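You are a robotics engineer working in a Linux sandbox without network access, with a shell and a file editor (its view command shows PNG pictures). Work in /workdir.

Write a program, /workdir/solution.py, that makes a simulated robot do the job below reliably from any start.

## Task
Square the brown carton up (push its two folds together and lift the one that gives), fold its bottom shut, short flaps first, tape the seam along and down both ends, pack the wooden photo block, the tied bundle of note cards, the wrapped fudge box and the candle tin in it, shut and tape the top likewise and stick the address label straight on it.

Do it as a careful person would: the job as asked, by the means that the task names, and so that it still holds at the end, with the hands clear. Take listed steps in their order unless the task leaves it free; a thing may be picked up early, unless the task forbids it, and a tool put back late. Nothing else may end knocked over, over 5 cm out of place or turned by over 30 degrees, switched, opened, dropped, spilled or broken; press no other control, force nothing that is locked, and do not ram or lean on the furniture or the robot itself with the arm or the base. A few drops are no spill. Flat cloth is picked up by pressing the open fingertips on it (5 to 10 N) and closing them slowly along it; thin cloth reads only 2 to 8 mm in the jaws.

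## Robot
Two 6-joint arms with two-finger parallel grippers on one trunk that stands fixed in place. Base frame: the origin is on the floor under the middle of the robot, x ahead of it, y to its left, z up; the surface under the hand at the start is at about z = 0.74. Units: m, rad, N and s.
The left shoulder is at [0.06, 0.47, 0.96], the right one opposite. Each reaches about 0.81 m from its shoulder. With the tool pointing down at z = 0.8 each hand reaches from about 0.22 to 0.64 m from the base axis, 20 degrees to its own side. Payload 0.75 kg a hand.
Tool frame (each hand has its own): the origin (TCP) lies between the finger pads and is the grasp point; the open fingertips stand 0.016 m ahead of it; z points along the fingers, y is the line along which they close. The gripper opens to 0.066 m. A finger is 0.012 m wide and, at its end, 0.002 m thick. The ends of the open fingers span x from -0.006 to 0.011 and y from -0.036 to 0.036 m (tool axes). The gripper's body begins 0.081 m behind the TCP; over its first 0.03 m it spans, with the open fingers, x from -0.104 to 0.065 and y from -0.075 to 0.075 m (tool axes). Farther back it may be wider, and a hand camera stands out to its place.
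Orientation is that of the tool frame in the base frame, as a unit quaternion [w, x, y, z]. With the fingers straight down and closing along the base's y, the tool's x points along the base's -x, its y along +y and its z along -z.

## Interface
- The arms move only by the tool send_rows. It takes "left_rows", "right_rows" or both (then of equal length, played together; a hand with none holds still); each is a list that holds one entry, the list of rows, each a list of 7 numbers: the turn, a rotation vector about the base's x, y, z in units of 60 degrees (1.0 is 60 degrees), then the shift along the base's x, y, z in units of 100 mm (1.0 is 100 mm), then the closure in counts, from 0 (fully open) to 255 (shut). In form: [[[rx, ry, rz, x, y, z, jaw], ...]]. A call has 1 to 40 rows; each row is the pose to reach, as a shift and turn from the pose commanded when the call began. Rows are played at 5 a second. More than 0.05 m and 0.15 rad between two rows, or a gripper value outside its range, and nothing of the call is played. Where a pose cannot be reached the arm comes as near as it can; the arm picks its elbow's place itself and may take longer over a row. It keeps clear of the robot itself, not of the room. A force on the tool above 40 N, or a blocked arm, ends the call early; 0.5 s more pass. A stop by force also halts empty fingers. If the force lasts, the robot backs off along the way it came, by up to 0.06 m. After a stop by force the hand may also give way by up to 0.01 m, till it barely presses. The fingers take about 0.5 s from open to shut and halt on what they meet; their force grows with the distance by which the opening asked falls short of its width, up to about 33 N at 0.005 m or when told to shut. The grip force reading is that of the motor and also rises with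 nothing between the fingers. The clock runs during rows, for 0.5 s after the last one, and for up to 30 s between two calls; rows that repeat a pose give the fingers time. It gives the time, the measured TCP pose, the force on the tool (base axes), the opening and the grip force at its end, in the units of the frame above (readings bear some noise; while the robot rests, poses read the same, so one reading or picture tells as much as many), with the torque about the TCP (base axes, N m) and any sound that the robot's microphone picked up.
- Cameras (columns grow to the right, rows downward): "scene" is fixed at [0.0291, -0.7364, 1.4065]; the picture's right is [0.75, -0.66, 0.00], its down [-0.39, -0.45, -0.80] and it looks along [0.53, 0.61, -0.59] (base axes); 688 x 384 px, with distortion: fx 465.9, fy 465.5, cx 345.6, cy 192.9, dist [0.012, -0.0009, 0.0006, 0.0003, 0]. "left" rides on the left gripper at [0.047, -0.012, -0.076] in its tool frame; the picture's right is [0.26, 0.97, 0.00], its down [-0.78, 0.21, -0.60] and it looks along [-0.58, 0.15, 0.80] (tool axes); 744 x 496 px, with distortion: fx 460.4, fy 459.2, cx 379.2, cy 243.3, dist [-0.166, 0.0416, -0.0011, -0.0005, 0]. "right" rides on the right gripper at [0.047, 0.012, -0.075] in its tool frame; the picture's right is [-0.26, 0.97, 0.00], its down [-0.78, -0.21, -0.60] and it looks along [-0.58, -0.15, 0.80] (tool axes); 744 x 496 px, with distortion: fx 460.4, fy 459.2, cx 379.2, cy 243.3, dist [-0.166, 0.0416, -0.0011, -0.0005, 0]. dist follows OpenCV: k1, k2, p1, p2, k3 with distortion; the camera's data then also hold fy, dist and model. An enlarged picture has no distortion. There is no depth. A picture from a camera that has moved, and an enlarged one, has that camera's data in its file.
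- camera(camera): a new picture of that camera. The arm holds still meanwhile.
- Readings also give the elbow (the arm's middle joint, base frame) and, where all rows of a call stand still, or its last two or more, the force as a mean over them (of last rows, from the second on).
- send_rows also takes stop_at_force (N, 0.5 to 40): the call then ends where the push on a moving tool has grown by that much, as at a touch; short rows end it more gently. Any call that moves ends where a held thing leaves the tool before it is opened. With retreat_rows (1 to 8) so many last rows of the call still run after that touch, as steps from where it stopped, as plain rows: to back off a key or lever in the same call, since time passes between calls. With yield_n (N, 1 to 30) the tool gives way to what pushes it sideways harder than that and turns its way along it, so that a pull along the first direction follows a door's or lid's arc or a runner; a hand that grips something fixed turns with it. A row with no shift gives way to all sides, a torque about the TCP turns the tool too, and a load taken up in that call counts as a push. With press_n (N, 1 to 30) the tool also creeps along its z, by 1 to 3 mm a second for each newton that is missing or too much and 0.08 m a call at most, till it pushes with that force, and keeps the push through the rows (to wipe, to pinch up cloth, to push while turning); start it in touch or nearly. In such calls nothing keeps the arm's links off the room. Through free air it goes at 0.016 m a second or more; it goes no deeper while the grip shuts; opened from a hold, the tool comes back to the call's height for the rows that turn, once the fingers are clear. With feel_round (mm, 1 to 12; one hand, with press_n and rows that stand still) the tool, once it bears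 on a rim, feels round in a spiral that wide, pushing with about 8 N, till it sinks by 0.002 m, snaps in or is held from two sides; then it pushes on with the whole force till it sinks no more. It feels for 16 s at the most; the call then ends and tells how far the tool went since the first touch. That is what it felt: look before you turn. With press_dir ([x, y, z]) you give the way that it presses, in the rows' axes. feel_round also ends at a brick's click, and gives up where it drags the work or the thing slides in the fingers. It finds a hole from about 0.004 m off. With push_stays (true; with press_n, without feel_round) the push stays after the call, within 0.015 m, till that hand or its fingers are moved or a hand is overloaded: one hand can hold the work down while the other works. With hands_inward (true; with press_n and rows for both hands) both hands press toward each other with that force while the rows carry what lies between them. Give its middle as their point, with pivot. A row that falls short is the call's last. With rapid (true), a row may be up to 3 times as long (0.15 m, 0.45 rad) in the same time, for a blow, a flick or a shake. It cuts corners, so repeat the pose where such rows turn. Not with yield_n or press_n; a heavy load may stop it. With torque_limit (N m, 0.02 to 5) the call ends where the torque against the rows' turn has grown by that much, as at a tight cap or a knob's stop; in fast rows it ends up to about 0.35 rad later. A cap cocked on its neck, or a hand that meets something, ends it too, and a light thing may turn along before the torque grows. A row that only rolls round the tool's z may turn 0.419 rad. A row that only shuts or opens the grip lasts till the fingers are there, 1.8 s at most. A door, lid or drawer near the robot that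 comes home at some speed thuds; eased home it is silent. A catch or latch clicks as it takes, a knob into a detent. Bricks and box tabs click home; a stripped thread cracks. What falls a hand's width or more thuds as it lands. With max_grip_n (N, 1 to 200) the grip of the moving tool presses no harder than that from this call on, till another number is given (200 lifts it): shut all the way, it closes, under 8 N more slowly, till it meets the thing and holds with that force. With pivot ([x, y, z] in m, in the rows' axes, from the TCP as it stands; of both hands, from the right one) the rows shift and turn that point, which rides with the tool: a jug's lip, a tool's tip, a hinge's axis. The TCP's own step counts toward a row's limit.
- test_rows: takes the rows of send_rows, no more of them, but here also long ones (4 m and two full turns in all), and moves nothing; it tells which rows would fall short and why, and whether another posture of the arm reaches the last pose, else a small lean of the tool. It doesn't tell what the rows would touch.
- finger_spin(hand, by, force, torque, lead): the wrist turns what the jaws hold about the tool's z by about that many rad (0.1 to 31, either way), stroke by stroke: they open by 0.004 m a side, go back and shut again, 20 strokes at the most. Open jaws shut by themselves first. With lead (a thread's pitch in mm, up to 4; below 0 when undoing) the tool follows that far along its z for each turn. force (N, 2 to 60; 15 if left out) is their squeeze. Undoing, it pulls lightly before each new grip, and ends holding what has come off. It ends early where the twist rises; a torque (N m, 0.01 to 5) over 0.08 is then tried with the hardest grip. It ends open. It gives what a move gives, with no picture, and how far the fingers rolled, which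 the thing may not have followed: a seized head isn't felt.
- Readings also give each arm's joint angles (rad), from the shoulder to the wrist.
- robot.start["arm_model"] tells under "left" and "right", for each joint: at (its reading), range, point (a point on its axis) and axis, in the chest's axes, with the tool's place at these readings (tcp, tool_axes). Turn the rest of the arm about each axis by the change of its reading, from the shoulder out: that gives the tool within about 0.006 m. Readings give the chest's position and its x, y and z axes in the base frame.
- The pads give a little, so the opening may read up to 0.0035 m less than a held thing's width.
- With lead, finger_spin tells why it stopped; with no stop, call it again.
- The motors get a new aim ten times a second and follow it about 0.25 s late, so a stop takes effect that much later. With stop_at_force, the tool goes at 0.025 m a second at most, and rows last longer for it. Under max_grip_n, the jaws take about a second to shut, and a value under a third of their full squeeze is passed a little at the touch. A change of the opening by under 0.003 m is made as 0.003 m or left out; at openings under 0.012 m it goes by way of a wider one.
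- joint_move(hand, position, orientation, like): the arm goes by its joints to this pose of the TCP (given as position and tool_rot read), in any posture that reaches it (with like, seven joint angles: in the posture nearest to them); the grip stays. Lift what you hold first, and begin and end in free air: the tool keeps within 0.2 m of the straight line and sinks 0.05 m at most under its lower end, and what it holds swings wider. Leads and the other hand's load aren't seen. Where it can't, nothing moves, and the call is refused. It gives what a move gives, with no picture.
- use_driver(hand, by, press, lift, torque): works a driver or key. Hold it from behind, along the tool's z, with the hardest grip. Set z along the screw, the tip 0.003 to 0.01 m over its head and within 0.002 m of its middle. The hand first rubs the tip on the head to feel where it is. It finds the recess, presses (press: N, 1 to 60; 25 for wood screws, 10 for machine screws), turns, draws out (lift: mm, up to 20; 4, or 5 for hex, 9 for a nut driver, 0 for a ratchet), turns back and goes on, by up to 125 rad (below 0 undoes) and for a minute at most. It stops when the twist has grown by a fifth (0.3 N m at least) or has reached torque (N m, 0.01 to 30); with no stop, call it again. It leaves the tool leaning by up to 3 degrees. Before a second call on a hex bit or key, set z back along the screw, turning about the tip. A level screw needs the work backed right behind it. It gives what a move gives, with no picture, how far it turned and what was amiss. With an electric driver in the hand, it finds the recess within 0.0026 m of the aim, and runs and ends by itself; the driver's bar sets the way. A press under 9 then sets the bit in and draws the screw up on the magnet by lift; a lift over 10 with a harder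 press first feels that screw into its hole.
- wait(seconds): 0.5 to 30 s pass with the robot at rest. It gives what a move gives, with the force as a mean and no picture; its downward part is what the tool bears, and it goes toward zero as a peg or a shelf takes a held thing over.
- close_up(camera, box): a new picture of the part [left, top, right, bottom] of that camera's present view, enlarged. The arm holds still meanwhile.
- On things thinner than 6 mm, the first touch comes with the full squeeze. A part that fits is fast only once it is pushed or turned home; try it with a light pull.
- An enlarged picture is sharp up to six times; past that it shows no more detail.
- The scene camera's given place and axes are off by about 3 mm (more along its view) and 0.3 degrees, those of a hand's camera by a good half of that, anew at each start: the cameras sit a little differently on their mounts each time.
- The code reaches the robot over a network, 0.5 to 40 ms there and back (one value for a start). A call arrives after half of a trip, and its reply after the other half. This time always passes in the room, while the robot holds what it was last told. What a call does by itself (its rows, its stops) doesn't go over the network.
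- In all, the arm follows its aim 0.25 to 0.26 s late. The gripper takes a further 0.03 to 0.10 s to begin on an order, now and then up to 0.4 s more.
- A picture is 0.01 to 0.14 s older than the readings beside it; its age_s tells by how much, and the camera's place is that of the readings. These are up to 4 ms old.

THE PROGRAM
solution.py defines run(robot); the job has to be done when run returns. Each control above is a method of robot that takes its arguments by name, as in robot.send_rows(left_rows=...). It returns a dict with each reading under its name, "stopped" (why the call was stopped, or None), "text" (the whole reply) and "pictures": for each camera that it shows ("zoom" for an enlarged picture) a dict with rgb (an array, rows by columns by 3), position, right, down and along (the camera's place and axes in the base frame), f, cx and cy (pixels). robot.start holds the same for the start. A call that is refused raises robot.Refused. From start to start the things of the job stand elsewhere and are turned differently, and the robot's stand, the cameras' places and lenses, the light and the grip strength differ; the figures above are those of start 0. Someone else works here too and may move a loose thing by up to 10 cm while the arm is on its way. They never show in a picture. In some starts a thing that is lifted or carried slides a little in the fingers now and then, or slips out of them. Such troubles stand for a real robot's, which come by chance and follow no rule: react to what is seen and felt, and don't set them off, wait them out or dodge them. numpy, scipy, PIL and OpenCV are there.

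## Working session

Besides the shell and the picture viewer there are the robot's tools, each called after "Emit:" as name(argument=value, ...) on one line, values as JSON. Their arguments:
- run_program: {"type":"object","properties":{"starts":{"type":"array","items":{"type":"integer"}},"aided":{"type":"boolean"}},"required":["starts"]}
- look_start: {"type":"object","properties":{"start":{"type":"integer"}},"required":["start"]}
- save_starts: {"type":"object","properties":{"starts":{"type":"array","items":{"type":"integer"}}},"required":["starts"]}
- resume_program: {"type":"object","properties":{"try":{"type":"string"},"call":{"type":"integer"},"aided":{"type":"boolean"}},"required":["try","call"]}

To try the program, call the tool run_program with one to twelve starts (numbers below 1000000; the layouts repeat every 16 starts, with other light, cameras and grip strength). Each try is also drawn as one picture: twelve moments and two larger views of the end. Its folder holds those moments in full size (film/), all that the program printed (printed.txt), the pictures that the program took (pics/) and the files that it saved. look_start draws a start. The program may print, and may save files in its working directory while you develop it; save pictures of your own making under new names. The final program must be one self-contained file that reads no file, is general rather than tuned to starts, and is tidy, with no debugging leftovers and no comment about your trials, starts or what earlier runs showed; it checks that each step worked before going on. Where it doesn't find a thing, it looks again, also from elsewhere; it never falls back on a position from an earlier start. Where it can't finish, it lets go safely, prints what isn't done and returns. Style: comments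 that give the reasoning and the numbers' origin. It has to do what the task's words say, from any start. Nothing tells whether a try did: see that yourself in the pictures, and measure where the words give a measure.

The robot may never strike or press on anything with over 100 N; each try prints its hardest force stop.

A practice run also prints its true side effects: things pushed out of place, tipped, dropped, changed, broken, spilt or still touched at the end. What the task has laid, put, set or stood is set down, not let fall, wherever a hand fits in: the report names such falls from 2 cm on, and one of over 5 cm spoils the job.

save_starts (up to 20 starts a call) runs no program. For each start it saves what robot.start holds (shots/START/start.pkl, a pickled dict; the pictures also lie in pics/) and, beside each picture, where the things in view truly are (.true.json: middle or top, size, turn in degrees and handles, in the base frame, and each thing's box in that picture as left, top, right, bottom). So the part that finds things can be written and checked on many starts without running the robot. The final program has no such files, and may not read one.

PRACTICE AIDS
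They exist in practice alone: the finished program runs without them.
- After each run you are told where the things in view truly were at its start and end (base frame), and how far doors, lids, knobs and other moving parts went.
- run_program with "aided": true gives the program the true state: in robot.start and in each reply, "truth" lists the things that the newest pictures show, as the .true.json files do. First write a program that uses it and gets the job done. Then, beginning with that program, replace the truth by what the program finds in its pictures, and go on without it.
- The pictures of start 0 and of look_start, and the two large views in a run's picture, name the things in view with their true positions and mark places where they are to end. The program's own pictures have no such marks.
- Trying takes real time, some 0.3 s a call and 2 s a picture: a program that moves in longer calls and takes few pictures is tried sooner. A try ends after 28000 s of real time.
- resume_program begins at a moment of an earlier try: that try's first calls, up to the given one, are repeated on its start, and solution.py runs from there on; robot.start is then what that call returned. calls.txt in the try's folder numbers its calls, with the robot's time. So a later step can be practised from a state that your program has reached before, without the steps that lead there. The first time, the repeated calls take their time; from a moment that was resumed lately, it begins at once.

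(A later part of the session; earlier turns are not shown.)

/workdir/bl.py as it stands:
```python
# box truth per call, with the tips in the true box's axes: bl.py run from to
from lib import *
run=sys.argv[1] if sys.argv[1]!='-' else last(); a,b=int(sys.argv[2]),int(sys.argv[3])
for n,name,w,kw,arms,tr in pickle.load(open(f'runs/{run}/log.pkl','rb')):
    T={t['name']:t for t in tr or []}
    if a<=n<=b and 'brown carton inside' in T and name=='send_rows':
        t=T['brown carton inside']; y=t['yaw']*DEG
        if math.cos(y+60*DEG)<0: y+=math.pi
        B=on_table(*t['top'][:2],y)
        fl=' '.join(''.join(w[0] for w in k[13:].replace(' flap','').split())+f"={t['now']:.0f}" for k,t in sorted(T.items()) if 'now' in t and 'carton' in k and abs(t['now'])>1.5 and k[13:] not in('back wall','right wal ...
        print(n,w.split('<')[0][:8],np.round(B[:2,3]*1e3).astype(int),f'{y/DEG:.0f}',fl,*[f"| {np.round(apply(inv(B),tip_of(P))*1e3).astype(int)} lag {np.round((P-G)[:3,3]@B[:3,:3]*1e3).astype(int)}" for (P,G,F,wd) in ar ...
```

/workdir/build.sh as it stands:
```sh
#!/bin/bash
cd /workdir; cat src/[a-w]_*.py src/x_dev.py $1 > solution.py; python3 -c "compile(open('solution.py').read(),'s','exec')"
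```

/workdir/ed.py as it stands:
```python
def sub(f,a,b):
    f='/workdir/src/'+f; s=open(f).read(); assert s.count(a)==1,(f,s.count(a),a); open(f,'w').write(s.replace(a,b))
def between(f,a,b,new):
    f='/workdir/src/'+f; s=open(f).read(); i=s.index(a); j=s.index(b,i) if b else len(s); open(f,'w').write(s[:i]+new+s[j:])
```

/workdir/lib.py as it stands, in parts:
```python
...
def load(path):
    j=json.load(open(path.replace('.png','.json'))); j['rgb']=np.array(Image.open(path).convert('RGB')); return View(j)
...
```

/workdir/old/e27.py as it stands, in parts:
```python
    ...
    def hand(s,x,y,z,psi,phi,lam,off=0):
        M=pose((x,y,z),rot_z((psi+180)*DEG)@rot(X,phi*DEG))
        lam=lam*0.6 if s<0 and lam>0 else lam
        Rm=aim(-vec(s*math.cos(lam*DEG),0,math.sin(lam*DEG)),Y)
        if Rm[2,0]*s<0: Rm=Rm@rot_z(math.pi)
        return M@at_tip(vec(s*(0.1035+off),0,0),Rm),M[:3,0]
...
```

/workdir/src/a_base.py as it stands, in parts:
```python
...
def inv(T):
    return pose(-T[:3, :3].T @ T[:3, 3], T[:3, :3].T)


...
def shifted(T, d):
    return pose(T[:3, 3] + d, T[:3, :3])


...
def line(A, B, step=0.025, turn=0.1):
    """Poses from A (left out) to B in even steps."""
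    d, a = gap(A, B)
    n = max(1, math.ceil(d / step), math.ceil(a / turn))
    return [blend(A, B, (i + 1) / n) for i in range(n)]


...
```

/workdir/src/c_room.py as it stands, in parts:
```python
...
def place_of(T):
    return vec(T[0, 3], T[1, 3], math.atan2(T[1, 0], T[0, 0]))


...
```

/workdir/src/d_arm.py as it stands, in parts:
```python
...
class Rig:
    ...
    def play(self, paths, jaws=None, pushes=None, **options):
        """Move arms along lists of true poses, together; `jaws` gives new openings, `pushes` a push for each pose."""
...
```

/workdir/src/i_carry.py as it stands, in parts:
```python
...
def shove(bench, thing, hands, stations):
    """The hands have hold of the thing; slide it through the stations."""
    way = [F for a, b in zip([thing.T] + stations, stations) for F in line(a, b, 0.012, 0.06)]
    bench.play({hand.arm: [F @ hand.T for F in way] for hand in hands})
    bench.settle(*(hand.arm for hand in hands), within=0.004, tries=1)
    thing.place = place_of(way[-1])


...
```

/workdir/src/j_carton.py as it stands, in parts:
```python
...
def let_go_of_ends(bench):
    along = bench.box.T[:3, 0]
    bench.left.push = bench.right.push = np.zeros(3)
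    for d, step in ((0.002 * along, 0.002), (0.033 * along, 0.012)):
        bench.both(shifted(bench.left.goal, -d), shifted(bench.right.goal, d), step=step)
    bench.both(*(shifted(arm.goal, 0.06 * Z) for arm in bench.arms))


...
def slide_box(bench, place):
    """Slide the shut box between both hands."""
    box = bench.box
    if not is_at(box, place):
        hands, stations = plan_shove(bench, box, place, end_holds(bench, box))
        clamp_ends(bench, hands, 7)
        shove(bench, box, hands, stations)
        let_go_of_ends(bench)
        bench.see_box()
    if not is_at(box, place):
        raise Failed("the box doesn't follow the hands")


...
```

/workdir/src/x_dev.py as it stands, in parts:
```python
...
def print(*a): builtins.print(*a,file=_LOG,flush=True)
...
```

```bash
cd /workdir; cat src/g_things.py src/c_room.py
```

```text
def patch(x0, x1, y0, y1, z, n=5, m=5):
    """An even grid of points on a level rectangle."""
    return np.array([(x, y, z) for x in np.linspace(x0, x1, n) for y in np.linspace(y0, y1, m)])


def ring(x, y, radius, z, n=16):
    return np.array([vec(x, y, z) + radius * heading(a) for a in np.arange(n) * 2 * math.pi / n])


def outline(a, b, z, n=6):
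    """Points round a level rectangle with the half sizes a and b."""
    return np.array([p for s in (-1, 1) for t in np.linspace(-1, 1, 2 * n + 1)[1::2]
                     for p in ((s * a, t * b, z), (t * a, s * b, z))])


class Thing:
    """Something rigid on the table. `parts` and `spots` are in its own axes, with the origin on the table."""

    def __init__(self, name, parts, spots, yaws, grid, least, details=(), clutter=()):
        self.name, self.parts, self.spots, self.yaws, self.grid = name, parts, spots, yaws, grid
        self.least = least  # the edge support and the colour score from which it counts as seen
        self.details = list(details)  # spots that are worth a test only near the thing
        self.clutter = list(clutter)  # parts that stand in the way but show no clean edges
        self.place = None  # x, y, yaw; None while it isn't known to lie on the table

    @property
    def T(self):
        return on_table(*self.place)

    @property
    def solids(self):
        return put(self.parts + self.clutter, self.T)

    def check(self, pictures, place, reach=0.006):
        """Whether the pictures show the thing at about this place; if so, its exact place is noted."""
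        turn = 0.1 if self.yaws[1] > self.yaws[0] else 1e-4
        fit = Fit(pictures, lambda p: put(self.parts, on_table(*p)), place, (0.01, 0.01, turn), reach)
        return self.accept(fit, colour_match(pictures, self.spots, fit.p[None])[0])

    def accept(self, fit, colour):
        seen = fit.support > self.least[0] and colour > self.least[1]
        if seen:
            self.place = fit.p
        return seen

    def find(self, pictures, low, high):
        """The same for anywhere between two corners."""
        step, turn = self.grid
        place = search(pictures, self.spots, (*low, self.yaws[0]), (*high, self.yaws[1]), (step, step, turn))
        if self.details:
            place = search(pictures, self.spots + self.details, (*place[:2] - 0.02, self.yaws[0]),
                           (*place[:2] + 0.02, self.yaws[1]), (0.004, 0.004, 9 * DEG))
        return self.check(pictures, place, step / 4)


class Ware(Thing):
    """A thing to pack; its x runs across its narrow side. Without a length it is round."""

    def __init__(self, name, width, length, height, paint, least):
        self.width, self.height, self.round = width, height, length is None
        self.grip_level = height - (0.012 if height < 0.03 else 0.014)
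        a, b = width / 2, (length or width) / 2
        self.bay = block(-a - 0.018, a + 0.018, -0.015, 0.015, 0, height)  # with the room that the fingers need
        if self.round:
            part, yaws, details = drum(0, 0, a, 0, height), (0, 0), [("edge", 1, ring(0, 0, a, height))]
            spots = [(paint, 1, ring(0, 0, 0.65 * a, height, 10)), (paint, -0.5, ring(0, 0, a + 0.012, height, 10))]
        else:
            part, yaws = block(-a, a, -b, b, 0, height), (-90 * DEG, 90 * DEG)
            spots = [(paint, 1, patch(-0.6 * a, 0.6 * a, -0.7 * b, 0.7 * b, height, 2, 4)),
                     (paint, -0.5, outline(a + 0.012, b + 0.012, height, 2))]
            details = [("edge", 1.5, outline(a, b, height)), ("edge", -0.7, outline(a + 0.009, b + 0.009, height / 2))]
        super().__init__(name, [part], spots, yaws, (0.012, 60 * DEG), (0.55, least), details)


def wares():
    """In the order of packing. Only a part of the photo is of one colour."""
    return [Ware("photo block", 0.054, 0.076, 0.024, "photo", 0.04), Ware("note cards", 0.052, 0.074, 0.020, "mint", 0.3),
            Ware("fudge box", 0.050, 0.068, 0.034, "pink", 0.3), Ware("candle tin", 0.052, None, 0.035, "purple", 0.3)]


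def flat_carton():
    """Its x runs from the left fold to the right one; the bottom flaps lie toward -y, the robot's side."""
    spots = [("card", 1, np.r_[outline(0.155, 0.105, 0.006, 4), patch(-0.08, 0.08, -0.04, 0.04, 0.006, 2, 2)]),
             ("card", -1, outline(0.185, 0.133, 0.004, 4))]
    parts = [block(-0.171, 0.171, -0.048, 0.048, 0, 0.007), block(-0.169, 0.169, -0.119, 0.119, 0, 0.0069)]
    return Thing("flat carton", parts, spots, (-140 * DEG, -40 * DEG), (0.025, 12 * DEG), (0.3, 0.6))


GUN_AXIS = 0.029  # height of the lying gun's middle plane


def tape_gun():
    """The origin is under the roller, x points from the handle to the roller, y to the side of the tape roll."""
    parts = [block(-0.294, -0.167, 0.021, 0.042, 0.012, 0.046), drum(-0.1055, 0.060, 0.054, 0.005, 0.054),
             drum(0, 0, 0.012, 0.004, 0.054)]
    spots = [("red", 1, ring(-0.1055, 0.060, 0.025, 0.055, 8)), ("orange", 1, ring(-0.1055, 0.060, 0.046, 0.054, 10)),
             ("red", 1, patch(-0.285, -0.175, 0.028, 0.035, 0.046, 6, 2)),
             ("red", -0.5, patch(-0.285, -0.175, 0.0, 0.063, 0.03, 4, 2))]
    return Thing("tape gun", parts, spots, (-60 * DEG, 60 * DEG), (0.016, 10 * DEG), (0.55, 1.8),
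                 clutter=[block(-0.18, 0.0, 0.0, 0.06, 0, 0.054)])


LABEL_LEVEL = 0.075


def address_label():
    """The label on its feeder; x runs along it, from the end that stands out."""
    z = LABEL_LEVEL
    rim = np.r_[patch(-0.01, 0.075, -0.049, 0.049, z, 5, 2), patch(0.072, 0.072, -0.03, 0.03, z, 1, 4)]
    inner = patch(-0.045, 0.045, -0.03, 0.03, z, 5, 3)
    spots = [("light", 1, inner), ("light", -1, rim), ("slate", 1, rim), ("slate", -0.5, inner)]
    details = [("edge", 1, outline(0.057, 0.038, z)), ("light", 1, outline(0.054, 0.035, z))]
    return Thing("address label", [block(-0.057, 0.057, -0.038, 0.038, z - 0.0004, z)], spots, (-60 * DEG, 60 * DEG),
                 (0.012, 12 * DEG), (0.52, 0.6), details, [block(-0.034, 0.086, -0.06, 0.06, 0, z - 0.001)])


def straight_edge(pictures, low, high, span, across):
    """Find a long straight edge at the table's level that crosses the axis `across` (0 or 1) between low and high.

    Gives where it crosses, in the middle of the span.
    """
    places, along = np.arange(low, high, 0.002), np.linspace(*span, 14)
    slopes = np.arange(-4, 4.1, 0.5) * DEG
    points = np.zeros((len(slopes), len(places), len(along), 3)) + TABLE
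    points[..., across] = places[:, None] + slopes[:, None, None] * (along - along.mean())
    points[..., 1 - across] = along
    step, count = 0, 0
    for picture in pictures:
        (a, seen_a), (b, seen_b) = (picture.pixels(points + s * 0.003 * np.eye(3)[across]) for s in (-1, 1))
        seen = seen_a & seen_b & (sample(picture.paint("card"), b if across == 0 else a) < 0.3)
        step = step + np.clip(sample(picture.light, b) - sample(picture.light, a), -0.25, 0.25) * seen
        count = count + seen
    score = step.sum(2) / (count.sum(2) + 10) * (1 if across == 0 else -1)
    return places[np.unravel_index(score.argmax(), score.shape)[1]], score.max() / 0.25


CARD = 0.0035  # the card's thickness
LONG, WIDE = 0.1 + CARD / 2, 0.07 + CARD / 2  # from the box's middle to the middle planes of its walls
FLAP = 0.07
FOOT = block(-LONG, LONG, -WIDE, WIDE, 0, 0.01)
RIM_BOTTOM_UP, RIM_UPRIGHT = 0.167, 0.098  # height of the long flaps' creases; the short ones' lie 4 mm lower


class Box:
    """The squared carton, standing. Its x runs along the seam, toward the robot's right."""

    name = "box"

    def __init__(self, place, rim, flaps=(0, 0, 0, 0)):
        self.place, self.rim = vec(*place), rim
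        self.taped = False
        self.corner = 90 * DEG  # angle from the long walls to the short ones
        self.flaps = vec(*flaps) * DEG  # inward angles of the upper flaps at -x, +x (short) and -y, +y (long)

    @property
    def T(self):
        return on_table(*self.place)

    @property
    def top(self):
        return self.rim + CARD / 2

    @property
    def state(self):
        return np.r_[self.place, self.corner, self.flaps]

    @property
    def parts(self):
        return self.model(np.r_[0, 0, 0, self.state[3:]], 0)

    @property
    def solids(self):
        return self.model(self.state)

    def model(self, p, level=TABLE):
        """The four walls, then their flaps. Taped shut, it is one block."""
        if self.taped:
            u, v = LONG + CARD / 2, WIDE + CARD / 2
            return [block(-u, u, -v, v, 0, self.top).moved(pose((p[0], p[1], level), rot_z(p[2])))]
        u, v = X * LONG, heading(p[3]) * WIDE
        walls, flaps = [], []
        for middle, along, hinge, angle in zip((-u, u, -v, v), (-v, v, u, -u), self.rim - vec(4, 4, 0, 0) / 1e3, p[4:]):
            F = pose((p[0], p[1], level), rot_z(p[2])) @ pose(middle + Z * hinge, rot_z(math.atan2(along[1], along[0])))
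            half = np.linalg.norm(along)
            walls.append(block(-half, half, -CARD / 2, CARD / 2, -hinge, 0).moved(F))
            flaps.append(block(CARD - half, half - CARD, -CARD / 2, CARD / 2, 0, FLAP).moved(F @ pose(R=rot_x(-angle))))
        return walls + flaps

    def find(self, pictures, within, loose=()):
        """Whether the box shows up to `within` from where it is thought to be; if so, its state is noted.

        The flaps in `loose` may stand at any angle.
        """
        spread = np.r_[0.01, 0.01, 0.1, 0.1, [0.15 if k in loose else 0.05 for k in range(4)]]
        spots = [("card", 1, np.concatenate([part.grown(-0.004).skin(0.05)[::2] for part in self.parts]))]
        span = vec(within, within, 0.15 + 3 * within)
        place = search(pictures, spots, self.place - span, self.place + span, (0.014, 0.014, 0.12))
        fits = [Fit(pictures, self.model, np.r_[p, self.state[3:]], spread, 0.008) for p in (self.place, place)]
        state = max(fits, key=lambda fit: fit.support).p
        for k in loose:
            tries = [np.r_[state[:4 + k], a, state[5 + k:]] for a in np.arange(-90, 111, 4) * DEG]
            state = max(tries, key=lambda p: edge_support(pictures, self.model(p), 0.0025, [4 + k]) -
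                        0.1 * abs(p[4 + k] - self.flaps[k]))
        fits.append(Fit(pictures, self.model, state, spread, 0.004))
        return self.accept(max(fits, key=lambda fit: fit.support))

    def accept(self, fit):
        seen = fit.support > 0.58
        if seen:
            self.place, self.corner, self.flaps = fit.p[:3], fit.p[3], fit.p[4:]
        return seen


class Solid:
    """A box with half sizes `half` at the pose T; `round_` rounds its upright edges, up to a cylinder."""

    def __init__(self, T, half, round_=0.0):
        self.T, self.half, self.round = T, np.array(half, float), round_

    def distance(self, points):
        q = np.abs((points - self.T[:3, 3]) @ self.T[:3, :3]) - self.half
        xy = q[:, :2] + self.round
        flat = np.linalg.norm(np.maximum(xy, 0), axis=1) + np.minimum(xy.max(1), 0) - self.round
        return np.hypot(np.maximum(flat, 0), np.maximum(q[:, 2], 0)) + np.minimum(np.maximum(flat, q[:, 2]), 0)

    def moved(self, T):
        return Solid(T @ self.T, self.half, self.round)

    def grown(self, by):
        return Solid(self.T, np.maximum(self.half + by, 1e-4), self.round and self.round + by)

    def skin(self, step=0.02):
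        """Points on the surface."""
        grid = np.stack(np.meshgrid(*[np.linspace(-h, h, math.ceil(2 * h / step) + 1) for h in self.half]), -1)
        p = grid.reshape(-1, 3)
        p = p[(np.abs(p) > self.half - 1e-9).any(1)]
        core = np.clip(p[:, :2], self.round - self.half[:2], self.half[:2] - self.round)
        out = p[:, :2] - core
        p[:, :2] = core + out * np.minimum(1, self.round / (np.linalg.norm(out, axis=1, keepdims=True) + 1e-9))
        return apply(self.T, p)

    def hides(self, eye, points):
        """Which of the points lie behind this solid, seen from `eye`."""
        a, d = apply(inv(self.T), eye), (points - eye) @ self.T[:3, :3] + 1e-12
        t = np.sort([(-self.half - a) / d, (self.half - a) / d], axis=0)
        near, far = t[0].max(1), np.minimum(t[1].min(1), 1)
        hit = (near < far) & (far > 0)
        if self.round:
            hit &= self.distance(eye + (points - eye) * ((near + far) / 2)[:, None]) < 0
        return hit

    def edges(self, eye, step):
        """The edges that face `eye`, cut into pieces: both ends of each piece, in own axes."""
        e, h = apply(inv(self.T), eye), self.half
        lines = []
        if self.round:
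            a = np.linspace(0, 2 * math.pi, max(12, round(2 * math.pi * h[0] / step)) + 1)
            rim = np.c_[np.cos(a), np.sin(a), 0 * a] * h[0]
            for s in (-1, 1):
                ends = rim + Z * s * h[2]
                lines += [(p, q) for p, q in zip(ends, ends[1:]) if s * e[2] > h[2] or (e - p)[:2] @ p[:2] > 0]
                side = h[0] * heading(math.atan2(e[1], e[0]) + s * math.acos(min(1, h[0] / math.hypot(e[0], e[1]))))
                lines.append((side - Z * h[2], side + Z * h[2]))
        else:
            for k, s, t in itertools.product(range(3), (-1, 1), (-1, 1)):
                i, j = (k + 1) % 3, (k + 2) % 3
                if h[k] > 0.004 and (s * e[i] > h[i] or t * e[j] > h[j]):
                    lines.append(np.roll([(-1, s, t), (1, s, t)], k, axis=1) * h)
        cuts = [np.linspace(p, q, max(1, round(np.linalg.norm(q - p) / step)) + 1) for p, q in lines]
        return np.concatenate([np.stack([c[:-1], c[1:]], 1) for c in cuts] or [np.zeros((0, 2, 3))])


def block(x0, x1, y0, y1, z0, z1):
    return Solid(pose(vec(x0 + x1, y0 + y1, z0 + z1) / 2), vec(x1 - x0, y1 - y0, z1 - z0) / 2)


def drum(x, y, radius, z0, z1):
    return Solid(pose(vec(x, y, (z0 + z1) / 2)), (radius, radius, (z1 - z0) / 2), radius)


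def rod(a, b, half):
    return Solid(pose((a + b) / 2, aim(b - a, Y + 0.1 * X)), (half, half, np.linalg.norm(b - a) / 2 + half / 2))


def put(parts, T):
    return [part.moved(T) for part in parts]


def on_table(x, y, yaw, z=0.0):
    return pose((x, y, TABLE + z), rot_z(yaw))


def place_of(T):
    return vec(T[0, 3], T[1, 3], math.atan2(T[1, 0], T[0, 0]))


def spread_out(p, places):
    """A thing's points p as they lie at each of many places (x, y, yaw)."""
    c, s = np.cos(places[:, 2:]), np.sin(places[:, 2:])
    return np.stack(np.broadcast_arrays(places[:, :1] + c * p[:, 0] - s * p[:, 1],
                                        places[:, 1:2] + s * p[:, 0] + c * p[:, 1], TABLE + p[:, 2]), -1)


TIP = 0.016  # the fingertips stand this far ahead of the TCP
# A finger in sections: distance behind its tip, half width along the tool's x, thickness along y.
FINGER = [(0.0, 0.006, 0.002), (0.068, 0.028, 0.028), (0.09, 0.02, 0.03)]
# The rest of the hand in tool axes, from the data sheet's bounds: finger rail, hand camera, bracket, motors.
HAND = [block(-0.02, 0.02, -0.075, 0.075, -0.102, -0.076), block(0.028, 0.065, -0.026, 0.026, -0.097, -0.064),
        block(-0.104, -0.062, -0.022, 0.022, -0.14, -0.095), block(-0.07, 0.0, -0.022, 0.022, -0.16, -0.125),
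        block(-0.028, 0.028, -0.032, 0.032, -0.22, -0.1)]
HAND_SKIN = np.concatenate([part.skin(0.025) for part in HAND])


@functools.lru_cache(maxsize=64)
def finger_skin(width, beyond=0.0):
    """Points on both fingers in tool axes, from `beyond` behind the tips on."""
    back, half, thick = np.transpose(FINGER)
    return np.array([(s * np.interp(b, back, half), side * (width / 2 + t * np.interp(b, back, thick)), TIP - b)
                     for b in (0.0, 0.01, 0.02, 0.035, 0.05, 0.068, 0.09) if b >= beyond
                     for s in (-1, 0, 1) for t in (0, 1) for side in (-1, 1)])


def clearance(points, solids, enough=0.05):
    """How near the points come to the solids; any distance over `enough` counts as that."""
    low, high = points.min(0, initial=math.inf), points.max(0, initial=-math.inf)
    for solid in solids:
        size = np.abs(solid.T[:3, :3]) @ solid.half
        if np.maximum(low - solid.T[:3, 3] - size, solid.T[:3, 3] - size - high).max() < max(enough, 0):
            enough = min(enough, solid.distance(points).min())
    return enough
```

```bash
cd /workdir; export OMP_NUM_THREADS=1; python - <<'E'
from lib import *
L=pickle.load(open('runs/075_start11/log.pkl','rb'))
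for n,name,w,kw,arms,tr in L:
    if n in (299,301):
        for t in tr:
            if 'carton' in t['name'] : print(n,{k:v for k,v in t.items() if k not in('box','boxes')})
E
cat src/l_pack.py src/m_label.py; ls ex | tail -20
```

```text
299 {'name': 'brown carton', 'centre': [0.331, -0.117, 0.859], 'size': [0.2, 0.096, 0.004], 'yaw': -48.0, 'tilt': 90, 'foot_top_z': [0.811, 0.907]}
299 {'name': 'brown carton inside', 'top': [0.384, -0.069, 0.901], 'size': [0.188, 0.128], 'yaw': -48.0}
299 {'name': 'brown carton right wall', 'centre': [0.454, -0.146, 0.859], 'moves': 'turns', 'axis': [0.0, 0.0, 1.0], 'pivot': [0.4, -0.19, 0.859], 'now': 88.0, 'shut_open': [90.0, 0.0]}
299 {'name': 'brown carton left wall', 'centre': [0.317, 0.005, 0.859], 'moves': 'turns', 'axis': [0.0, 0.0, 1.0], 'pivot': [0.372, 0.049, 0.859], 'now': 88.0, 'shut_open': [90.0, 0.0]}
299 {'name': 'brown carton left bottom flap', 'centre': [0.34, -0.023, 0.903], 'handles': [[0.375, -0.029, 0.903]], 'moves': 'turns', 'axis': [0.76, 0.65, 0.0], 'pivot': [0.317, 0.005, 0.903], 'now': 90.0, 'shut_open': [90.0, 0.0]}
299 {'name': 'brown carton right bottom flap', 'centre': [0.431, -0.119, 0.903], 'handles': [[0.397, -0.113, 0.903]], 'moves': 'turns', 'axis': [-0.76, -0.65, 0.0], 'pivot': [0.454, -0.146, 0.903], 'now': 90.0, 'shut_open': [90.0, 0.0]}
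299 {'name': 'brown carton right top flap', 'centre': [0.454, -0.146, 0.779], 'handles': [[0.454, -0.146, 0.752]], 'moves': 'turns', 'axis': [0.76, 0.65, 0.0], 'pivot': [0.454, -0.146, 0.815], 'now': -0.0, 'shut_open': [90.0, 0.0]}
299 {'name': 'brown carton left top flap', 'centre': [0.317, 0.005, 0.779], 'handles': [[0.317, 0.005, 0.752]], 'moves': 'turns', 'axis': [-0.76, -0.65, 0.0], 'pivot': [0.317, 0.005, 0.815], 'now': 0.0, 'shut_open': [90.0, 0.0]}
299 {'name': 'brown carton back bottom flap', 'centre': [0.414, -0.048, 0.907], 'handles': [[0.416, -0.09, 0.907]], 'moves': 'turns', 'axis': [0.67, -0.74, 0.0], 'pivot': [0.44, -0.024, 0.907], 'now': 90.3, 'shut_open': [90.0, 0.0]}
299 {'name': 'brown carton front bottom flap', 'centre': [0.358, -0.093, 0.907], 'handles': [[0.356, -0.051, 0.907]], 'moves': 'turns', 'axis': [-0.67, 0.74, 0.0], 'pivot': [0.331, -0.117, 0.907], 'now': 90.3, 'shut_open': [90.0, 0.0]}
299 {'name': 'brown carton back wall', 'centre': [0.44, -0.024, 0.859], 'moves': 'turns', 'axis': [0.0, 0.0, 1.0], 'pivot': [0.506, -0.099, 0.859], 'now': 92.0, 'shut_open': [90.0, 0.0]}
301 {'name': 'brown carton', 'centre': [0.251, -0.009, 0.854], 'size': [0.2, 0.096, 0.004], 'yaw': -92.0, 'tilt': 88, 'foot_top_z': [0.805, 0.902]}
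301 {'name': 'brown carton inside', 'top': [0.321, -0.012, 0.898], 'size': [0.188, 0.128], 'yaw': -92.0}
301 {'name': 'brown carton right wall', 'centre': [0.319, -0.116, 0.856], 'moves': 'turns', 'axis': [-0.04, 0.0, 1.0], 'pivot': [0.249, -0.109, 0.854], 'now': 88.0, 'shut_open': [90.0, 0.0]}
301 {'name': 'brown carton right bottom flap', 'centre': [0.32, -0.08, 0.901], 'handles': [[0.3, -0.051, 0.9]], 'moves': 'turns', 'axis': [-1.0, 0.07, -0.04], 'pivot': [0.317, -0.116, 0.9], 'now': 90.0, 'shut_open': [90.0, 0.0]}
301 {'name': 'brown carton left wall', 'centre': [0.327, 0.088, 0.857], 'moves': 'turns', 'axis': [-0.04, 0.0, 1.0], 'pivot': [0.397, 0.081, 0.859], 'now': 88.0, 'shut_open': [90.0, 0.0]}
301 {'name': 'brown carton left bottom flap', 'centre': [0.323, 0.052, 0.901], 'handles': [[0.343, 0.023, 0.901]], 'moves': 'turns', 'axis': [1.0, -0.07, 0.04], 'pivot': [0.326, 0.088, 0.901], 'now': 90.0, 'shut_open': [90.0, 0.0]}
301 {'name': 'brown carton back bottom flap', 'centre': [0.357, -0.018, 0.906], 'handles': [[0.329, -0.049, 0.904]], 'moves': 'turns', 'axis': [-0.04, -1.0, 0.0], 'pivot': [0.393, -0.019, 0.907], 'now': 90.3, 'shut_open': [90.0, 0.0]}
301 {'name': 'brown carton back wall', 'centre': [0.395, -0.019, 0.859], 'moves': 'turns', 'axis': [-0.04, 0.0, 1.0], 'pivot': [0.389, -0.119, 0.859], 'now': 92.0, 'shut_open': [90.0, 0.0]}
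301 {'name': 'brown carton right top flap', 'centre': [0.322, -0.116, 0.776], 'handles': [[0.323, -0.116, 0.749]], 'moves': 'turns', 'axis': [1.0, -0.07, 0.04], 'pivot': [0.321, -0.116, 0.812], 'now': -0.2, 'shut_open': [90.0, 0.0]}
301 {'name': 'brown carton left top flap', 'centre': [0.33, 0.088, 0.777], 'handles': [[0.331, 0.088, 0.749]], 'moves': 'turns', 'axis': [-1.0, 0.07, -0.04], 'pivot': [0.329, 0.088, 0.812], 'now': 0.1, 'shut_open': [90.0, 0.0]}
301 {'name': 'brown carton front bottom flap', 'centre': [0.285, -0.01, 0.903], 'handles': [[0.314, 0.021, 0.904]], 'moves': 'turns', 'axis': [0.04, 1.0, 0.0], 'pivot': [0.25, -0.009, 0.902], 'now': 90.2, 'shut_open': [90.0, 0.0]}


FLOOR = 0.0075  # the box's floor is two layers of card
# Where each ware is set down in the box, and the end that it is then pushed to. The hand's rail fits between the
# short flaps only near the middle. The two low wares go to the ends, where the short flaps dip in when they are folded.
SLOTS = [((-0.018, 0), -1), ((0.012, 0), 1), ((0, 0.032), 0), ((0, -0.036), 0)]


def in_box(x, y, z, lean=0):
    """The hand reaching into the box, with its camera toward the robot."""
    return at_tip(vec(x, y, FLOOR + z), aim(-Z, -X) @ rot_y(lean * DEG))


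def way_in(box, ware, slot, lean):
    """Down into the box nearer its middle, so that the ware can't catch on the rim, then over to the slot."""
    x, y = slot
    return [box.T @ in_box(x, y * share, ware.grip_level + z, lean) for share, z in ((0.6, 0.13), (0.6, 0.055), (1, 0.043), (1, 0))]


def packing_sweep(bench, box):
    hands = [Hand(bench.right, T, OPEN) for ware, (slot, _) in zip(bench.wares, SLOTS) for T in way_in(box, ware, slot, 0)]
    return Sweep(hands, box.solids + [FOOT.moved(box.T)])


def push_to_end(bench, ware, x, end):
    """The shut fingers go down behind the ware and open, which pushes it on beyond where the hand could go."""
    arm, B = bench.right, bench.box.T
    behind = x - end * (ware.width / 2 + 0.008)
    bench.go(arm, B @ in_box(behind, 0, 0.042), jaw=SHUT)
    bench.settle(arm)
    bench.go(arm, B @ in_box(behind, 0, 0.0095), step=0.01)
    bench.go(arm, B @ in_box(end * 0.008, 0, 0.0095), step=0.005)
    for jaw in (0.022, 0.044, OPEN, 0.055):
        bench.grip(arm, jaw)
    bench.go(arm, B @ in_box(0, 0, 0.045))


def pack(bench, ware, slot, end):
    arm, box = bench.right, bench.box
    bench.see_box()
    leans = [(abs(lean) / 100, lean) for lean in (0, -5, 5, -10, 10)]
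    lean = choose(leans, lambda lean: Sweep(Hand(arm, T, OPEN) for T in way_in(box, ware, slot, lean)).merit(
        [solid.grown(-0.003) for solid in box.solids], 0.012), f"packing the {ware.name}")
    holds = [pose(-FLOOR * Z, rot_z(turn * DEG)) @ in_box(0, 0, ware.grip_level, lean) for turn in range(0, 360, 30 if ware.round else 180)]

    def best_hold(place):
        return max(((grasp_merit(bench, arm, ware, on_table(*place) @ G), G) for G in holds), key=lambda pair: pair[0])

    if best_hold(ware.place)[0] < 0.6:  # then it is first brought within the right hand's reach
        near = vec(bench.front + 0.07, box.place[1] + 0.22)
        places = free_places(bench, ware, np.zeros((0, 3)), lambda p: 2 * np.linalg.norm(p[:, :2] - near, axis=1))
        move_ware(bench, ware, places, lambda place: best_hold(place)[0])
    pick_up(bench, arm, ware, best_hold(ware.place)[1])
    way = way_in(box, ware, slot, lean)
    bench.travel(arm, way[0])
    bench.settle(arm)
    bench.go(arm, *way[1:3], step=0.015)
    put_down(bench, arm, way[3])
    ware.place = None
    if end:
        push_to_end(bench, ware, slot[0], end)
    bench.go(arm, way[1], way[0])


def open_up(bench):
    bench.attempt(pull_box, bench.spots["work"])
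    bench.attempt(spread_long_flaps)
    bench.attempt(pull_box, bench.spots["pack"])
    bench.wanted = np.zeros((0, 3))


def pack_all(bench):
    for ware, slot in zip(bench.wares, SLOTS):
        bench.attempt(pack, ware, *slot)


PINCH = -0.04  # the label stands out over its feeder from x = -0.057 to -0.034
# The fingertips' x and height in the label's axes, and their pitch. Drawn off backward and up, the label peels free.
PEELING = [(PINCH, -0.001, 15), (-0.05, 0.009, 15), (-0.09, 0.019, 15), (-0.14, 0.049, 15), (-0.14, 0.12, 15)]
# The free end hangs down and lands first, so the hand draws back as it sinks and the label lies down without a hump.
LAYING = [(-0.026, 0.062, 15), (-0.028, 0.042, 15), (-0.036, 0.024, 17), (PINCH, 0.011, 20)]


def pinching(F, skew, x, z, pitch, back=0.0):
    """The left hand, closing upright; `skew` turns it about the fingertips, and `back` draws it back along itself."""
    return F @ at_tip(vec(x, 0, z) - back * heading(skew), rot_z(skew) @ aim(rot_y(pitch * DEG) @ X, Z))


def dabbing(F, x, z):
    return F @ hand_at((x, 0, z), 11, 0, -Y)


def label_frames(bench, box):
    return shifted(bench.label.T, LABEL_LEVEL * Z), shifted(box.T, box.top * Z)


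def label_sweeps(bench, box, skew):
    F, top = label_frames(bench, box)
    fetch = [pinching(F, skew, *stop) for stop in PEELING + [(*PEELING[0], 0.06)]]
    lay = [pinching(top, skew, *stop) for stop in LAYING + [(*LAYING[-1], 0.09)]]
    dabs = [Hand(bench.right, dabbing(top, x, z), 0.043) for x in (0.04, -0.047) for z in (0, 0.06)]
    return [Sweep(Hand(bench.left, T, 0.022, True) for T in poses) for poses in (fetch, lay)] + [Sweep(dabs, box.solids)]


def plan_label(bench):
    """Where the box is to stand, and the skew of the pinch. The level hand needs the room before the feeder."""
    def merit(option):
        box = Box(option[0], RIM_UPRIGHT, [90] * 4)
        fetch, lay, dabs = label_sweeps(bench, box, option[1])
        held = max(Sweep(hand._replace(T=box.T @ hand.T) for hand in hands).merit(bench.fixtures()) for _, hands in end_holds(bench, box))
        return min(held, fetch.merit(bench.fixtures(bench.label) + box.solids), (lay + dabs).merit(bench.fixtures()))

    places = [(0, bench.box.place)] + [(0.15 - y / 5, vec(x, y, yaw * DEG)) for x in bench.front + vec(0.09, 0.13)
                                       for y in np.arange(-0.26, -0.05, 0.04) for yaw in (-90, -70, -50)]
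    return choose([(cost + abs(skew) / 100, (place, skew * DEG)) for cost, place in places for skew in (0, 15, -15, -30, -40)],
                  merit, "the address label")


def take_label(bench, skew):
    label, arm = bench.label, bench.left
    middle = label.T[:3, 3] + LABEL_LEVEL * Z
    bench.confirm(label, *(bench.view([arm], label, middle, way, 0.24) for way in (vec(-0.3, 0.1, 1), vec(-1, 0.5, 0.8))))
    F = shifted(label.T, LABEL_LEVEL * Z)
    bench.travel(arm, pinching(F, skew, PINCH, 0.004, 15, 0.055), flip=True, jaw=0.022)
    bench.settle(arm)
    bench.go(arm, pinching(F, skew, *PEELING[0]), step=0.01)
    bench.settle(arm)
    bench.grip(arm, SHUT, max_grip_n=200)
    bench.go(arm, *(pinching(F, skew, *stop) for stop in PEELING[1:-1]), step=0.007)
    bench.go(arm, pinching(F, skew, *PEELING[-1]))


def dab(bench, top, x):
    arm = bench.right
    bench.go(arm, dabbing(top, x, 0.015))
    arm.push = -6 * Z
    bench.go(arm, dabbing(top, x, 0.001), step=0.005)


def stick_label(bench):
    """The left hand lays the label along the seam; the right one presses it on, the far end first."""
    left, right = bench.arms
    place, skew = plan_label(bench)
    bench.attempt(slide_box, place)
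    bench.park(right)
    bench.attempt(take_label, skew)
    top = label_frames(bench, bench.box)[1]
    bench.travel(left, pinching(top, skew, LAYING[0][0], 0.11, 15), flip=True)
    bench.go(left, pinching(top, skew, *LAYING[0]))
    bench.settle(left)
    bench.go(left, *(pinching(top, skew, *stop) for stop in LAYING[1:]), step=0.005)
    bench.travel(right, dabbing(top, 0.04, 0.07), jaw=0.043)
    for x in (0.04, 0.005):
        dab(bench, top, x)
        if x > 0.01:
            right.push = np.zeros(3)
            bench.go(right, dabbing(top, x, 0.015), step=0.008)
    bench.grip(left, 0.008)
    for back, step in ((0.012, 0.004), (0.045, 0.008), (0.09, 0.02)):
        bench.go(left, pinching(top, skew, *LAYING[-1], back), step=step)
    bench.park(left)
    for x in (0.005, -0.022, -0.047, 0.047):
        dab(bench, top, x)
        right.push = np.zeros(3)
        bench.go(right, dabbing(top, x, 0.015), step=0.008)
    bench.go(right, dabbing(top, 0.047, 0.07))
common.py
cut1.py
cut2.py
cut3.py
cut4.py
cut5.py
cut6.py
cut7.py
```

View /workdir/runs/075_start11/film/09_793s.png

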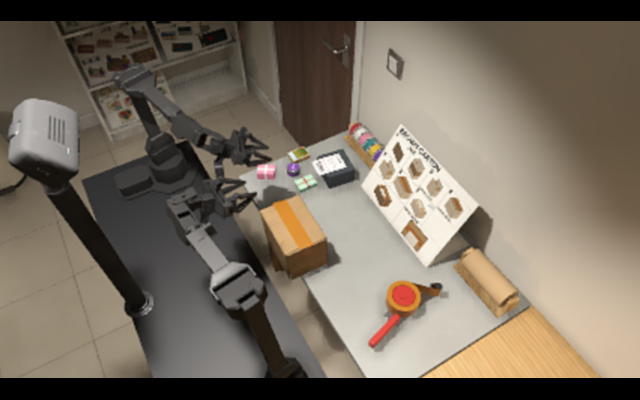

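```bash
cd /workdir; export OMP_NUM_THREADS=1; python - <<'E'
from ed import *
sub('i_carry.py','''    """The hands have hold of the thing; slide it through the stations."""
    way = [F for a, b in zip([thing.T] + stations, stations) for F in line(a, b, 0.012, 0.06)]
    bench.play({hand.arm: [F @ hand.T for F in way] for hand in hands})
''','''    """The hands have hold of the thing; take it through the stations. Their pushes turn with it."""
    way = [F for a, b in zip([thing.T] + stations, stations) for F in line(a, b, 0.012, 0.06)]
    bench.play({hand.arm: [F @ hand.T for F in way] for hand in hands},
               pushes={hand.arm: [(F @ inv(thing.T))[:3, :3] @ hand.arm.push for F in way] for hand in hands})
''')
sub('j_carton.py','''    """Slide the shut box between both hands."""''','''    """Move the shut box between both hands. It is lifted a little, or a flap would catch on the table's edge."""''')
sub('j_carton.py','''        shove(bench, box, hands, stations)
        let_go_of_ends(bench)''','''        shove(bench, box, hands, [shifted(F, 0.012 * Z) for F in [box.T] + stations] + stations[-1:])
        let_go_of_ends(bench)''')
E
cat > ex/r.py <<'E'
RESUME=[('075_start11',8)]
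_sh=shove
def shove(bench,thing,hands,stations):
    if len(hands)==1: return _sh(bench,thing,hands,stations)
    way = [F for a, b in zip([thing.T] + stations, stations) for F in line(a, b, 0.012, 0.06)]
    P={hand.arm: [(F @ inv(thing.T))[:3, :3] @ hand.arm.push for F in way] for hand in hands}
    for i in range(0,len(way),3):
        bench.play({hand.arm: [F @ hand.T for F in way[i:i+3]] for hand in hands},pushes={a:p[i:i+3] for a,p in P.items()})
    thing.place = place_of(way[-1])
E
./build.sh ex/r.py
```

```text
(no output)
```

Emit:
resume_program(try="075_start11", call=295, aided=true)

```text
start 11: the program ran to its end; ended at 901 s after 61 calls; force stops 0; side effects: none; picture: runs/076_start11/film.png
truly, at the start (base frame, m): brown carton middle [0.48, -0.063, 0.742], turned -69.0 degrees; wooden photo block middle [0.357, 0.183, 0.752], turned -88.0 degrees; brown carton inside top [0.441, -0.078, 0.813], turned -69.0 degrees; tied bundle of note cards middle [0.498, 0.123, 0.75], turned -100.0 degrees; wrapped fudge box middle [0.344, 0.267, 0.757], turned 54.0 degrees; candle tin middle [0.491, 0.306, 0.757], turned -110.0 degrees; address label middle [0.602, 0.214, 0.815], turned -98.0 degrees; brown carton left bottom flap middle [0.395, -0.064, 0.748], turned to 0.0 degrees (shut 90.0, open 0.0); brown carton front bottom flap middle [0.402, -0.093, 0.742], turned to 0.0 degrees (shut 90.0, open 0.0); brown carton left wall middle [0.469, -0.035, 0.748], turned to 2.0 degrees (shut 90.0, open 0.0); label feeder middle [0.628, 0.21, 0.777], turned -98.0 degrees; brown carton back bottom flap middle [0.452, -0.224, 0.751], turned to 0.0 degrees (shut 90.0, open 0.0); brown carton back wall middle [0.53, -0.194,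 0.751], turned to 178.0 degrees (shut 90.0, open 0.0); brown carton left top flap middle [0.544, -0.007, 0.748], turned to 0.0 degrees (shut 90.0, open 0.0); brown carton front top flap middle [0.559, -0.034, 0.742], turned to 0.0 degrees (shut 90.0, open 0.0)
truly, at the end (base frame, m): brown carton middle [0.242, -0.023, 0.853], turned -88.0 degrees; wooden photo block middle [0.551, 0.369, 0.752], turned 91.0 degrees; brown carton inside top [0.312, -0.02, 0.898], turned -88.0 degrees; tied bundle of note cards middle [0.502, 0.225, 0.75], turned -90.0 degrees; wrapped fudge box middle [0.393, 0.352, 0.757], turned 57.0 degrees; candle tin middle [0.491, 0.306, 0.757], turned -110.0 degrees; address label middle [0.602, 0.214, 0.815], turned -98.0 degrees; brown carton left bottom flap middle [0.308, 0.044, 0.9], turned to 89.9 degrees (shut 90.0, open 0.0); brown carton back bottom flap middle [0.348, -0.023, 0.906], turned to 90.1 degrees (shut 90.0, open 0.0); brown carton front bottom flap middle [0.275, -0.022, 0.903], turned to 90.2 degrees (shut 90.0, open 0.0); brown carton left wall middle [0.31, 0.079, 0.856], turned to 88.0 degrees (shut 90.0, open 0.0); brown carton right bottom flap middle [0.315, -0.089, 0.901], turned to 89.9 degrees (shut 90.0, open 0.0); brown carton back wall middle [0.385, -0.022, 0.859], turned to 92.0 degrees (shut 90.0, open 0.0); brown carton left top flap middle [0.313, 0.079, 0.776], turned to 0.1 degrees (shut 90.0, open 0.0); brown carton right wall middle [0.318, -0.124, 0.856], turned to 88.0 degrees (shut 90.0, open 0.0); brown carton right top flap middle [0.321, -0.124, 0.776], turned to 0.1 degrees (shut 90.0, open 0.0)
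truly, parts that move: brown carton left bottom flap turns from 90 (shut) to 0 (open) degrees: 0 at the start, 0 to 90.1 on the way, 89.9 at the end; brown carton front bottom flap turns from 90 (shut) to 0 (open) degrees: 0 at the start, 0 to 90.4 on the way, 90.2 at the end; brown carton left wall turns from 90 (shut) to 0 (open) degrees: 2 at the start, 2 to 88.1 on the way, 88 at the end; brown carton back bottom flap turns from 90 (shut) to 0 (open) degrees: 0 at the start, 0 to 90.3 on the way, 90.1 at the end; brown carton back wall turns from 90 (shut) to 0 (open) degrees: 178 at the start, 91.9 to 178 on the way, 92 at the end; brown carton left top flap turns from 90 (shut) to 0 (open) degrees: 0 at the start, 0 to 0.2 on the way, 0.1 at the end; brown carton front top flap turns from 90 (shut) to 0 (open) degrees: 0 at the start, 0 to 1.2 on the way, 1 at the end; brown carton right bottom flap turns from 90 (shut) to 0 (open) degrees: 88.3 at the start, 88.3 to 90.1 on the way, 89.9 at the end
```

```bash
cd /workdir; export OMP_NUM_THREADS=1; tail -20 runs/076_start11/out.txt; python bl.py 076_start11 296 336;  python - <<'E'
from lib import *
L=pickle.load(open('runs/076_start11/log.pkl','rb'))
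for n,name,w,kw,arms,tr in L:
    if 299<=n<=310:
        T={t['name']:t for t in tr}
        print(n,T['brown carton inside']['top'],T.get('brown carton',{}).get('tilt'),[np.round(a[2],1) for a in arms])
E
```

```text
[313]   NOT box [ 0.381 -0.023] [-92.  88.  90.  90.  90.  90.] sup 0.25 err [64.   0.1] -6.0 | bb=90 fb=90 lb=90 lw=88 rb=90 @find<see_box<slide_box
[315]   NOT box [ 0.379 -0.023] [-91.  88.  90.  90.  90.  90.] sup 0.22 err [62. -0.] -4.5 | bb=90 fb=90 lb=90 lw=88 rb=90 @find<see_box<slide_box
[317]   saw box [ 0.318 -0.025] [-86.  88.  90.  90.  90.  90.] sup 0.65 err [ 1.2 -1.7] -0.4 | bb=90 fb=90 lb=90 lw=88 rb=90 @find<see_box<slide_box
[317] RETRY: the box doesn't follow the hands
[333]   NOT box [ 0.398 -0.02 ] [-88.  88.  90.  90.  90.  90.] sup 0.27 err [84.1  0.5] 0.5 | bb=90 fb=90 lb=90 lw=88 rb=90 @find<see_box<slide_box
[335]   saw box [ 0.316 -0.023] [-88.  88.  90.  90.  90.  90.] sup 0.63 err [ 2.2 -3.1] 0.2 | bb=90 fb=90 lb=90 lw=88 rb=90 @find<see_box<slide_box
[335] RETRY: the box doesn't follow the hands
[352]   NOT box [ 0.363 -0.015] [-87.  88.  90.  90.  90.  90.] sup 0.37 err [51.1  4.8] 0.9 | bb=90 fb=90 lb=90 lw=88 rb=90 @find<see_box<slide_box
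[354]   NOT box [0.312 0.014] [-87.  88.  90.  90.  90.  90.] sup 0.45 err [-0.2 34.5] 0.7 | bb=90 fb=90 lb=90 lw=88 rb=90 @find<see_box<slide_box
[356]   NOT box [0.311 0.014] [-87.  88.  90.  90.  90.  90.] sup 0.49 err [-0.7 34.3] 0.8 | bb=90 fb=90 lb=90 lw=88 rb=90 @find<see_box<slide_box
[356] FAILED Failed("the box can't be made out") ['turn_over:1957', 'attempt:1409', 'slide_box:1931', 'see_box:1380']
296 clamp_en [384 -69] -48 bb=90 fb=90 lb=90 lw=88 rb=90 | [-137    2  183] lag [-1  0 -1] | [250 -23 274] lag [1 0 2]
297 clamp_en [384 -69] -48 bb=90 fb=90 lb=90 lw=88 rb=90 | [-136    1  184] lag [ 0 -1 -1] | [141   7 184] lag [ 1  1 -1]
298 clamp_en [384 -69] -48 bb=90 fb=90 lb=90 lw=88 rb=90 | [-133    2  144] lag [-2  0 -1] | [138   6 145] lag [2 0 0]
299 clamp_en [384 -69] -48 bb=90 fb=90 lb=90 lw=88 rb=90 | [-106    2  143] lag [-1 -1 -1] | [110   5 143] lag [ 0 -1 -2]
300 clamp_en [383 -69] -46 bb=90 fb=90 lb=90 lw=88 rb=90 | [-104    6  142] lag [-3 -1 -2] | [108   2 142] lag [ 2 -1 -2]
301 shove [380 -70] -49 bb=90 fb=90 lb=90 lw=88 rb=90 | [-104   11  153] lag [-2 -2 -4] | [108   7 154] lag [ 3 -1 -3]
302 shove [366 -67] -59 bb=90 fb=90 lb=90 lw=88 rb=90 | [-104   28  155] lag [ 0 -1 -2] | [108  25 155] lag [ 5  1 -2]
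303 shove [345 -58] -67 bb=90 fb=90 lb=90 lw=88 rb=90 | [-103   50  154] lag [-2 -3 -3] | [109  43 155] lag [ 3  2 -1]
304 shove [326 -44] -76 bb=90 fb=90 lb=90 lw=88 rb=90 | [-101   67  155] lag [-1 -5 -2] | [110  61 155] lag [ 4  4 -2]
305 shove [317 -23] -86 bb=90 fb=90 lb=90 lw=88 rb=90 | [-102   77  156] lag [ 0 -4 -1] | [110  70 156] lag [4 4 0]
306 shove [317 -23] -86 bb=90 fb=90 lb=90 lw=88 rb=90 | [-102   78  144] lag [-1 -2 -1] | [110  70 145] lag [4 4 0]
307 let_go_o [317 -23] -86 bb=90 fb=90 lb=90 lw=88 rb=90 | [-103   79  142] lag [ 0 -1 -3] | [110  67 144] lag [ 2  2 -1]
308 let_go_o [317 -23] -86 bb=90 fb=90 lb=90 lw=88 rb=90 | [-136   82  143] lag [ 0 -1 -1] | [140  62 145] lag [ 0 -1  0]
309 let_go_o [317 -23] -86 bb=90 fb=90 lb=90 lw=88 rb=90 | [-136   83  203] lag [ 0  0 -2] | [141  63 206] lag [0 0 1]
310 view [317 -23] -86 bb=90 fb=90 lb=90 lw=88 rb=90 | [-136   83  205] lag [0 1 1] | [ 92 -27 386] lag [ 0 -1  1]
312 view [317 -23] -86 bb=90 fb=90 lb=90 lw=88 rb=90 | [-128   12  382] lag [ 1 -2  0] | [ 92 -29 386] lag [ 0 -2  1]
314 view [317 -23] -86 bb=90 fb=90 lb=90 lw=88 rb=90 | [-129   12  382] lag [ 0 -2  0] | [ -11 -111  424] lag [ 0 -1  0]
316 view [317 -23] -86 bb=90 fb=90 lb=90 lw=88 rb=90 | [-129   12  382] lag [ 0 -2  0] | [ 40  40 478] lag [ 0  1 -1]
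318 clamp_en [317 -23] -86 bb=90 fb=90 lb=90 lw=88 rb=90 | [-137    2  183] lag [ 0  0 -2] | [ 40  40 482] lag [0 1 3]
319 clamp_en [317 -23] -86 bb=90 fb=90 lb=90 lw=88 rb=90 | [-138    1  182] lag [-1 -1 -3] | [140   0 186] lag [0 0 1]
320 clamp_en [317 -23] -86 bb=90 fb=90 lb=90 lw=88 rb=90 | [-132    2  145] lag [-1  0  0] | [136  -1 143] lag [ 1 -1 -1]
321 clamp_en [317 -24] -86 bb=90 fb=90 lb=90 lw=88 rb=90 | [-107    1  144] lag [ 0 -1 -1] | [109   1 143] lag [ 1  1 -1]
322 clamp_en [315 -25] -85 bb=90 fb=90 lb=90 lw=88 rb=90 | [-105    7  143] lag [-2  1 -2] | [106   1 141] lag [ 2  1 -3]
323 shove [315 -24] -85 bb=90 fb=90 lb=90 lw=88 rb=90 | [-105   18  154] lag [-3  0 -2] | [106  10 153] lag [ 1 -2 -3]
324 shove [315 -22] -86 bb=90 fb=90 lb=90 lw=88 rb=90 | [-103   53  154] lag [-3 -3 -3] | [108  44 153] lag [ 1 -2 -4]
325 shove [315 -21] -87 bb=90 fb=90 lb=90 lw=88 rb=90 | [-102   76  146] lag [-1 -4 -4] | [108  66 147] lag [ 2 -3 -4]
326 shove [314 -20] -88 bb=90 fb=90 lb=90 lw=88 rb=90 | [-102   78  142] lag [-1 -2 -3] | [108  72 142] lag [ 2  0 -3]
327 let_go_o [314 -20] -88 bb=90 fb=90 lb=90 lw=88 rb=90 | [-103   79  141] lag [-1 -1 -3] | [109  72 141] lag [ 0 -1 -4]
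328 let_go_o [314 -20] -88 bb=90 fb=90 lb=90 lw=88 rb=90 | [-135   81  144] lag [ 1  0 -1] | [141  70 144] lag [ 0 -1 -1]
329 let_go_o [314 -20] -88 bb=90 fb=90 lb=90 lw=88 rb=90 | [-137   81  205] lag [-1  0  0] | [140  70 204] lag [-1 -1 -1]
330 view [314 -20] -88 bb=90 fb=90 lb=90 lw=88 rb=90 | [-137   82  207] lag [-1  1  2] | [ 98 -19 385] lag [1 1 0]
332 view [314 -20] -88 bb=90 fb=90 lb=90 lw=88 rb=90 | [-126   12  382] lag [ 0 -1  0] | [ 98 -20 384] lag [ 1  1 -1]
334 view [314 -20] -88 bb=90 fb=90 lb=90 lw=88 rb=90 | [-126   11  382] lag [ 0 -1  0] | [  -4 -109  423] lag [ 0 -1 -1]
336 clamp_en [314 -20] -88 bb=90 fb=90 lb=90 lw=88 rb=90 | [-136    0  183] lag [-1 -2 -2] | [  -4 -109  424] lag [ 0 -1  0]
299 [0.384, -0.069, 0.901] 90 [array([-2.5,  3.8, -0.3]), array([ 7.6,  4.1, -1.6])]
300 [0.383, -0.069, 0.901] 90 [array([-8. , 10.5,  0.5]), array([14. , -1.9, -0.3])]
301 [0.38, -0.07, 0.901] 90 [array([-2.1, -0.3, -0.7]), array([12.1, -3.4, -1. ])]
302 [0.366, -0.067, 0.901] 90 [array([-0.6,  0.5, -1.1]), array([12. , -3.7, -0.9])]
303 [0.345, -0.058, 0.901] 90 [array([-2.4,  7.7, -1.1]), array([ 8.3, -4.6, -1.3])]
304 [0.326, -0.044, 0.899] 88 [array([-6. , 12.3,  0.7]), array([ 9.1, -4.3, -1.3])]
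305 [0.317, -0.023, 0.898] 88 [array([-4.7, 12.4,  0.4]), array([ 5.2, -6.2, -1.4])]
306 [0.317, -0.023, 0.898] 88 [array([0.6, 8.2, 2. ]), array([ 0.9, -7.9,  2.2])]
307 [0.317, -0.023, 0.898] 88 [array([ 3.8, -3.1, -0.4]), array([2.2, 1.1, 0. ])]
308 [0.317, -0.023, 0.898] 88 [array([ 4.9, -3.2, -0.9]), array([ 4.2,  3.1, -2.1])]
309 [0.317, -0.023, 0.898] 88 [array([ 0.3,  0.5, -3.4]), array([-0.5,  0.1, -2.6])]
310 [0.317, -0.023, 0.898] 88 [array([-0.1,  0. , -1.9]), array([2.5, 3.9, 1.6])]
```

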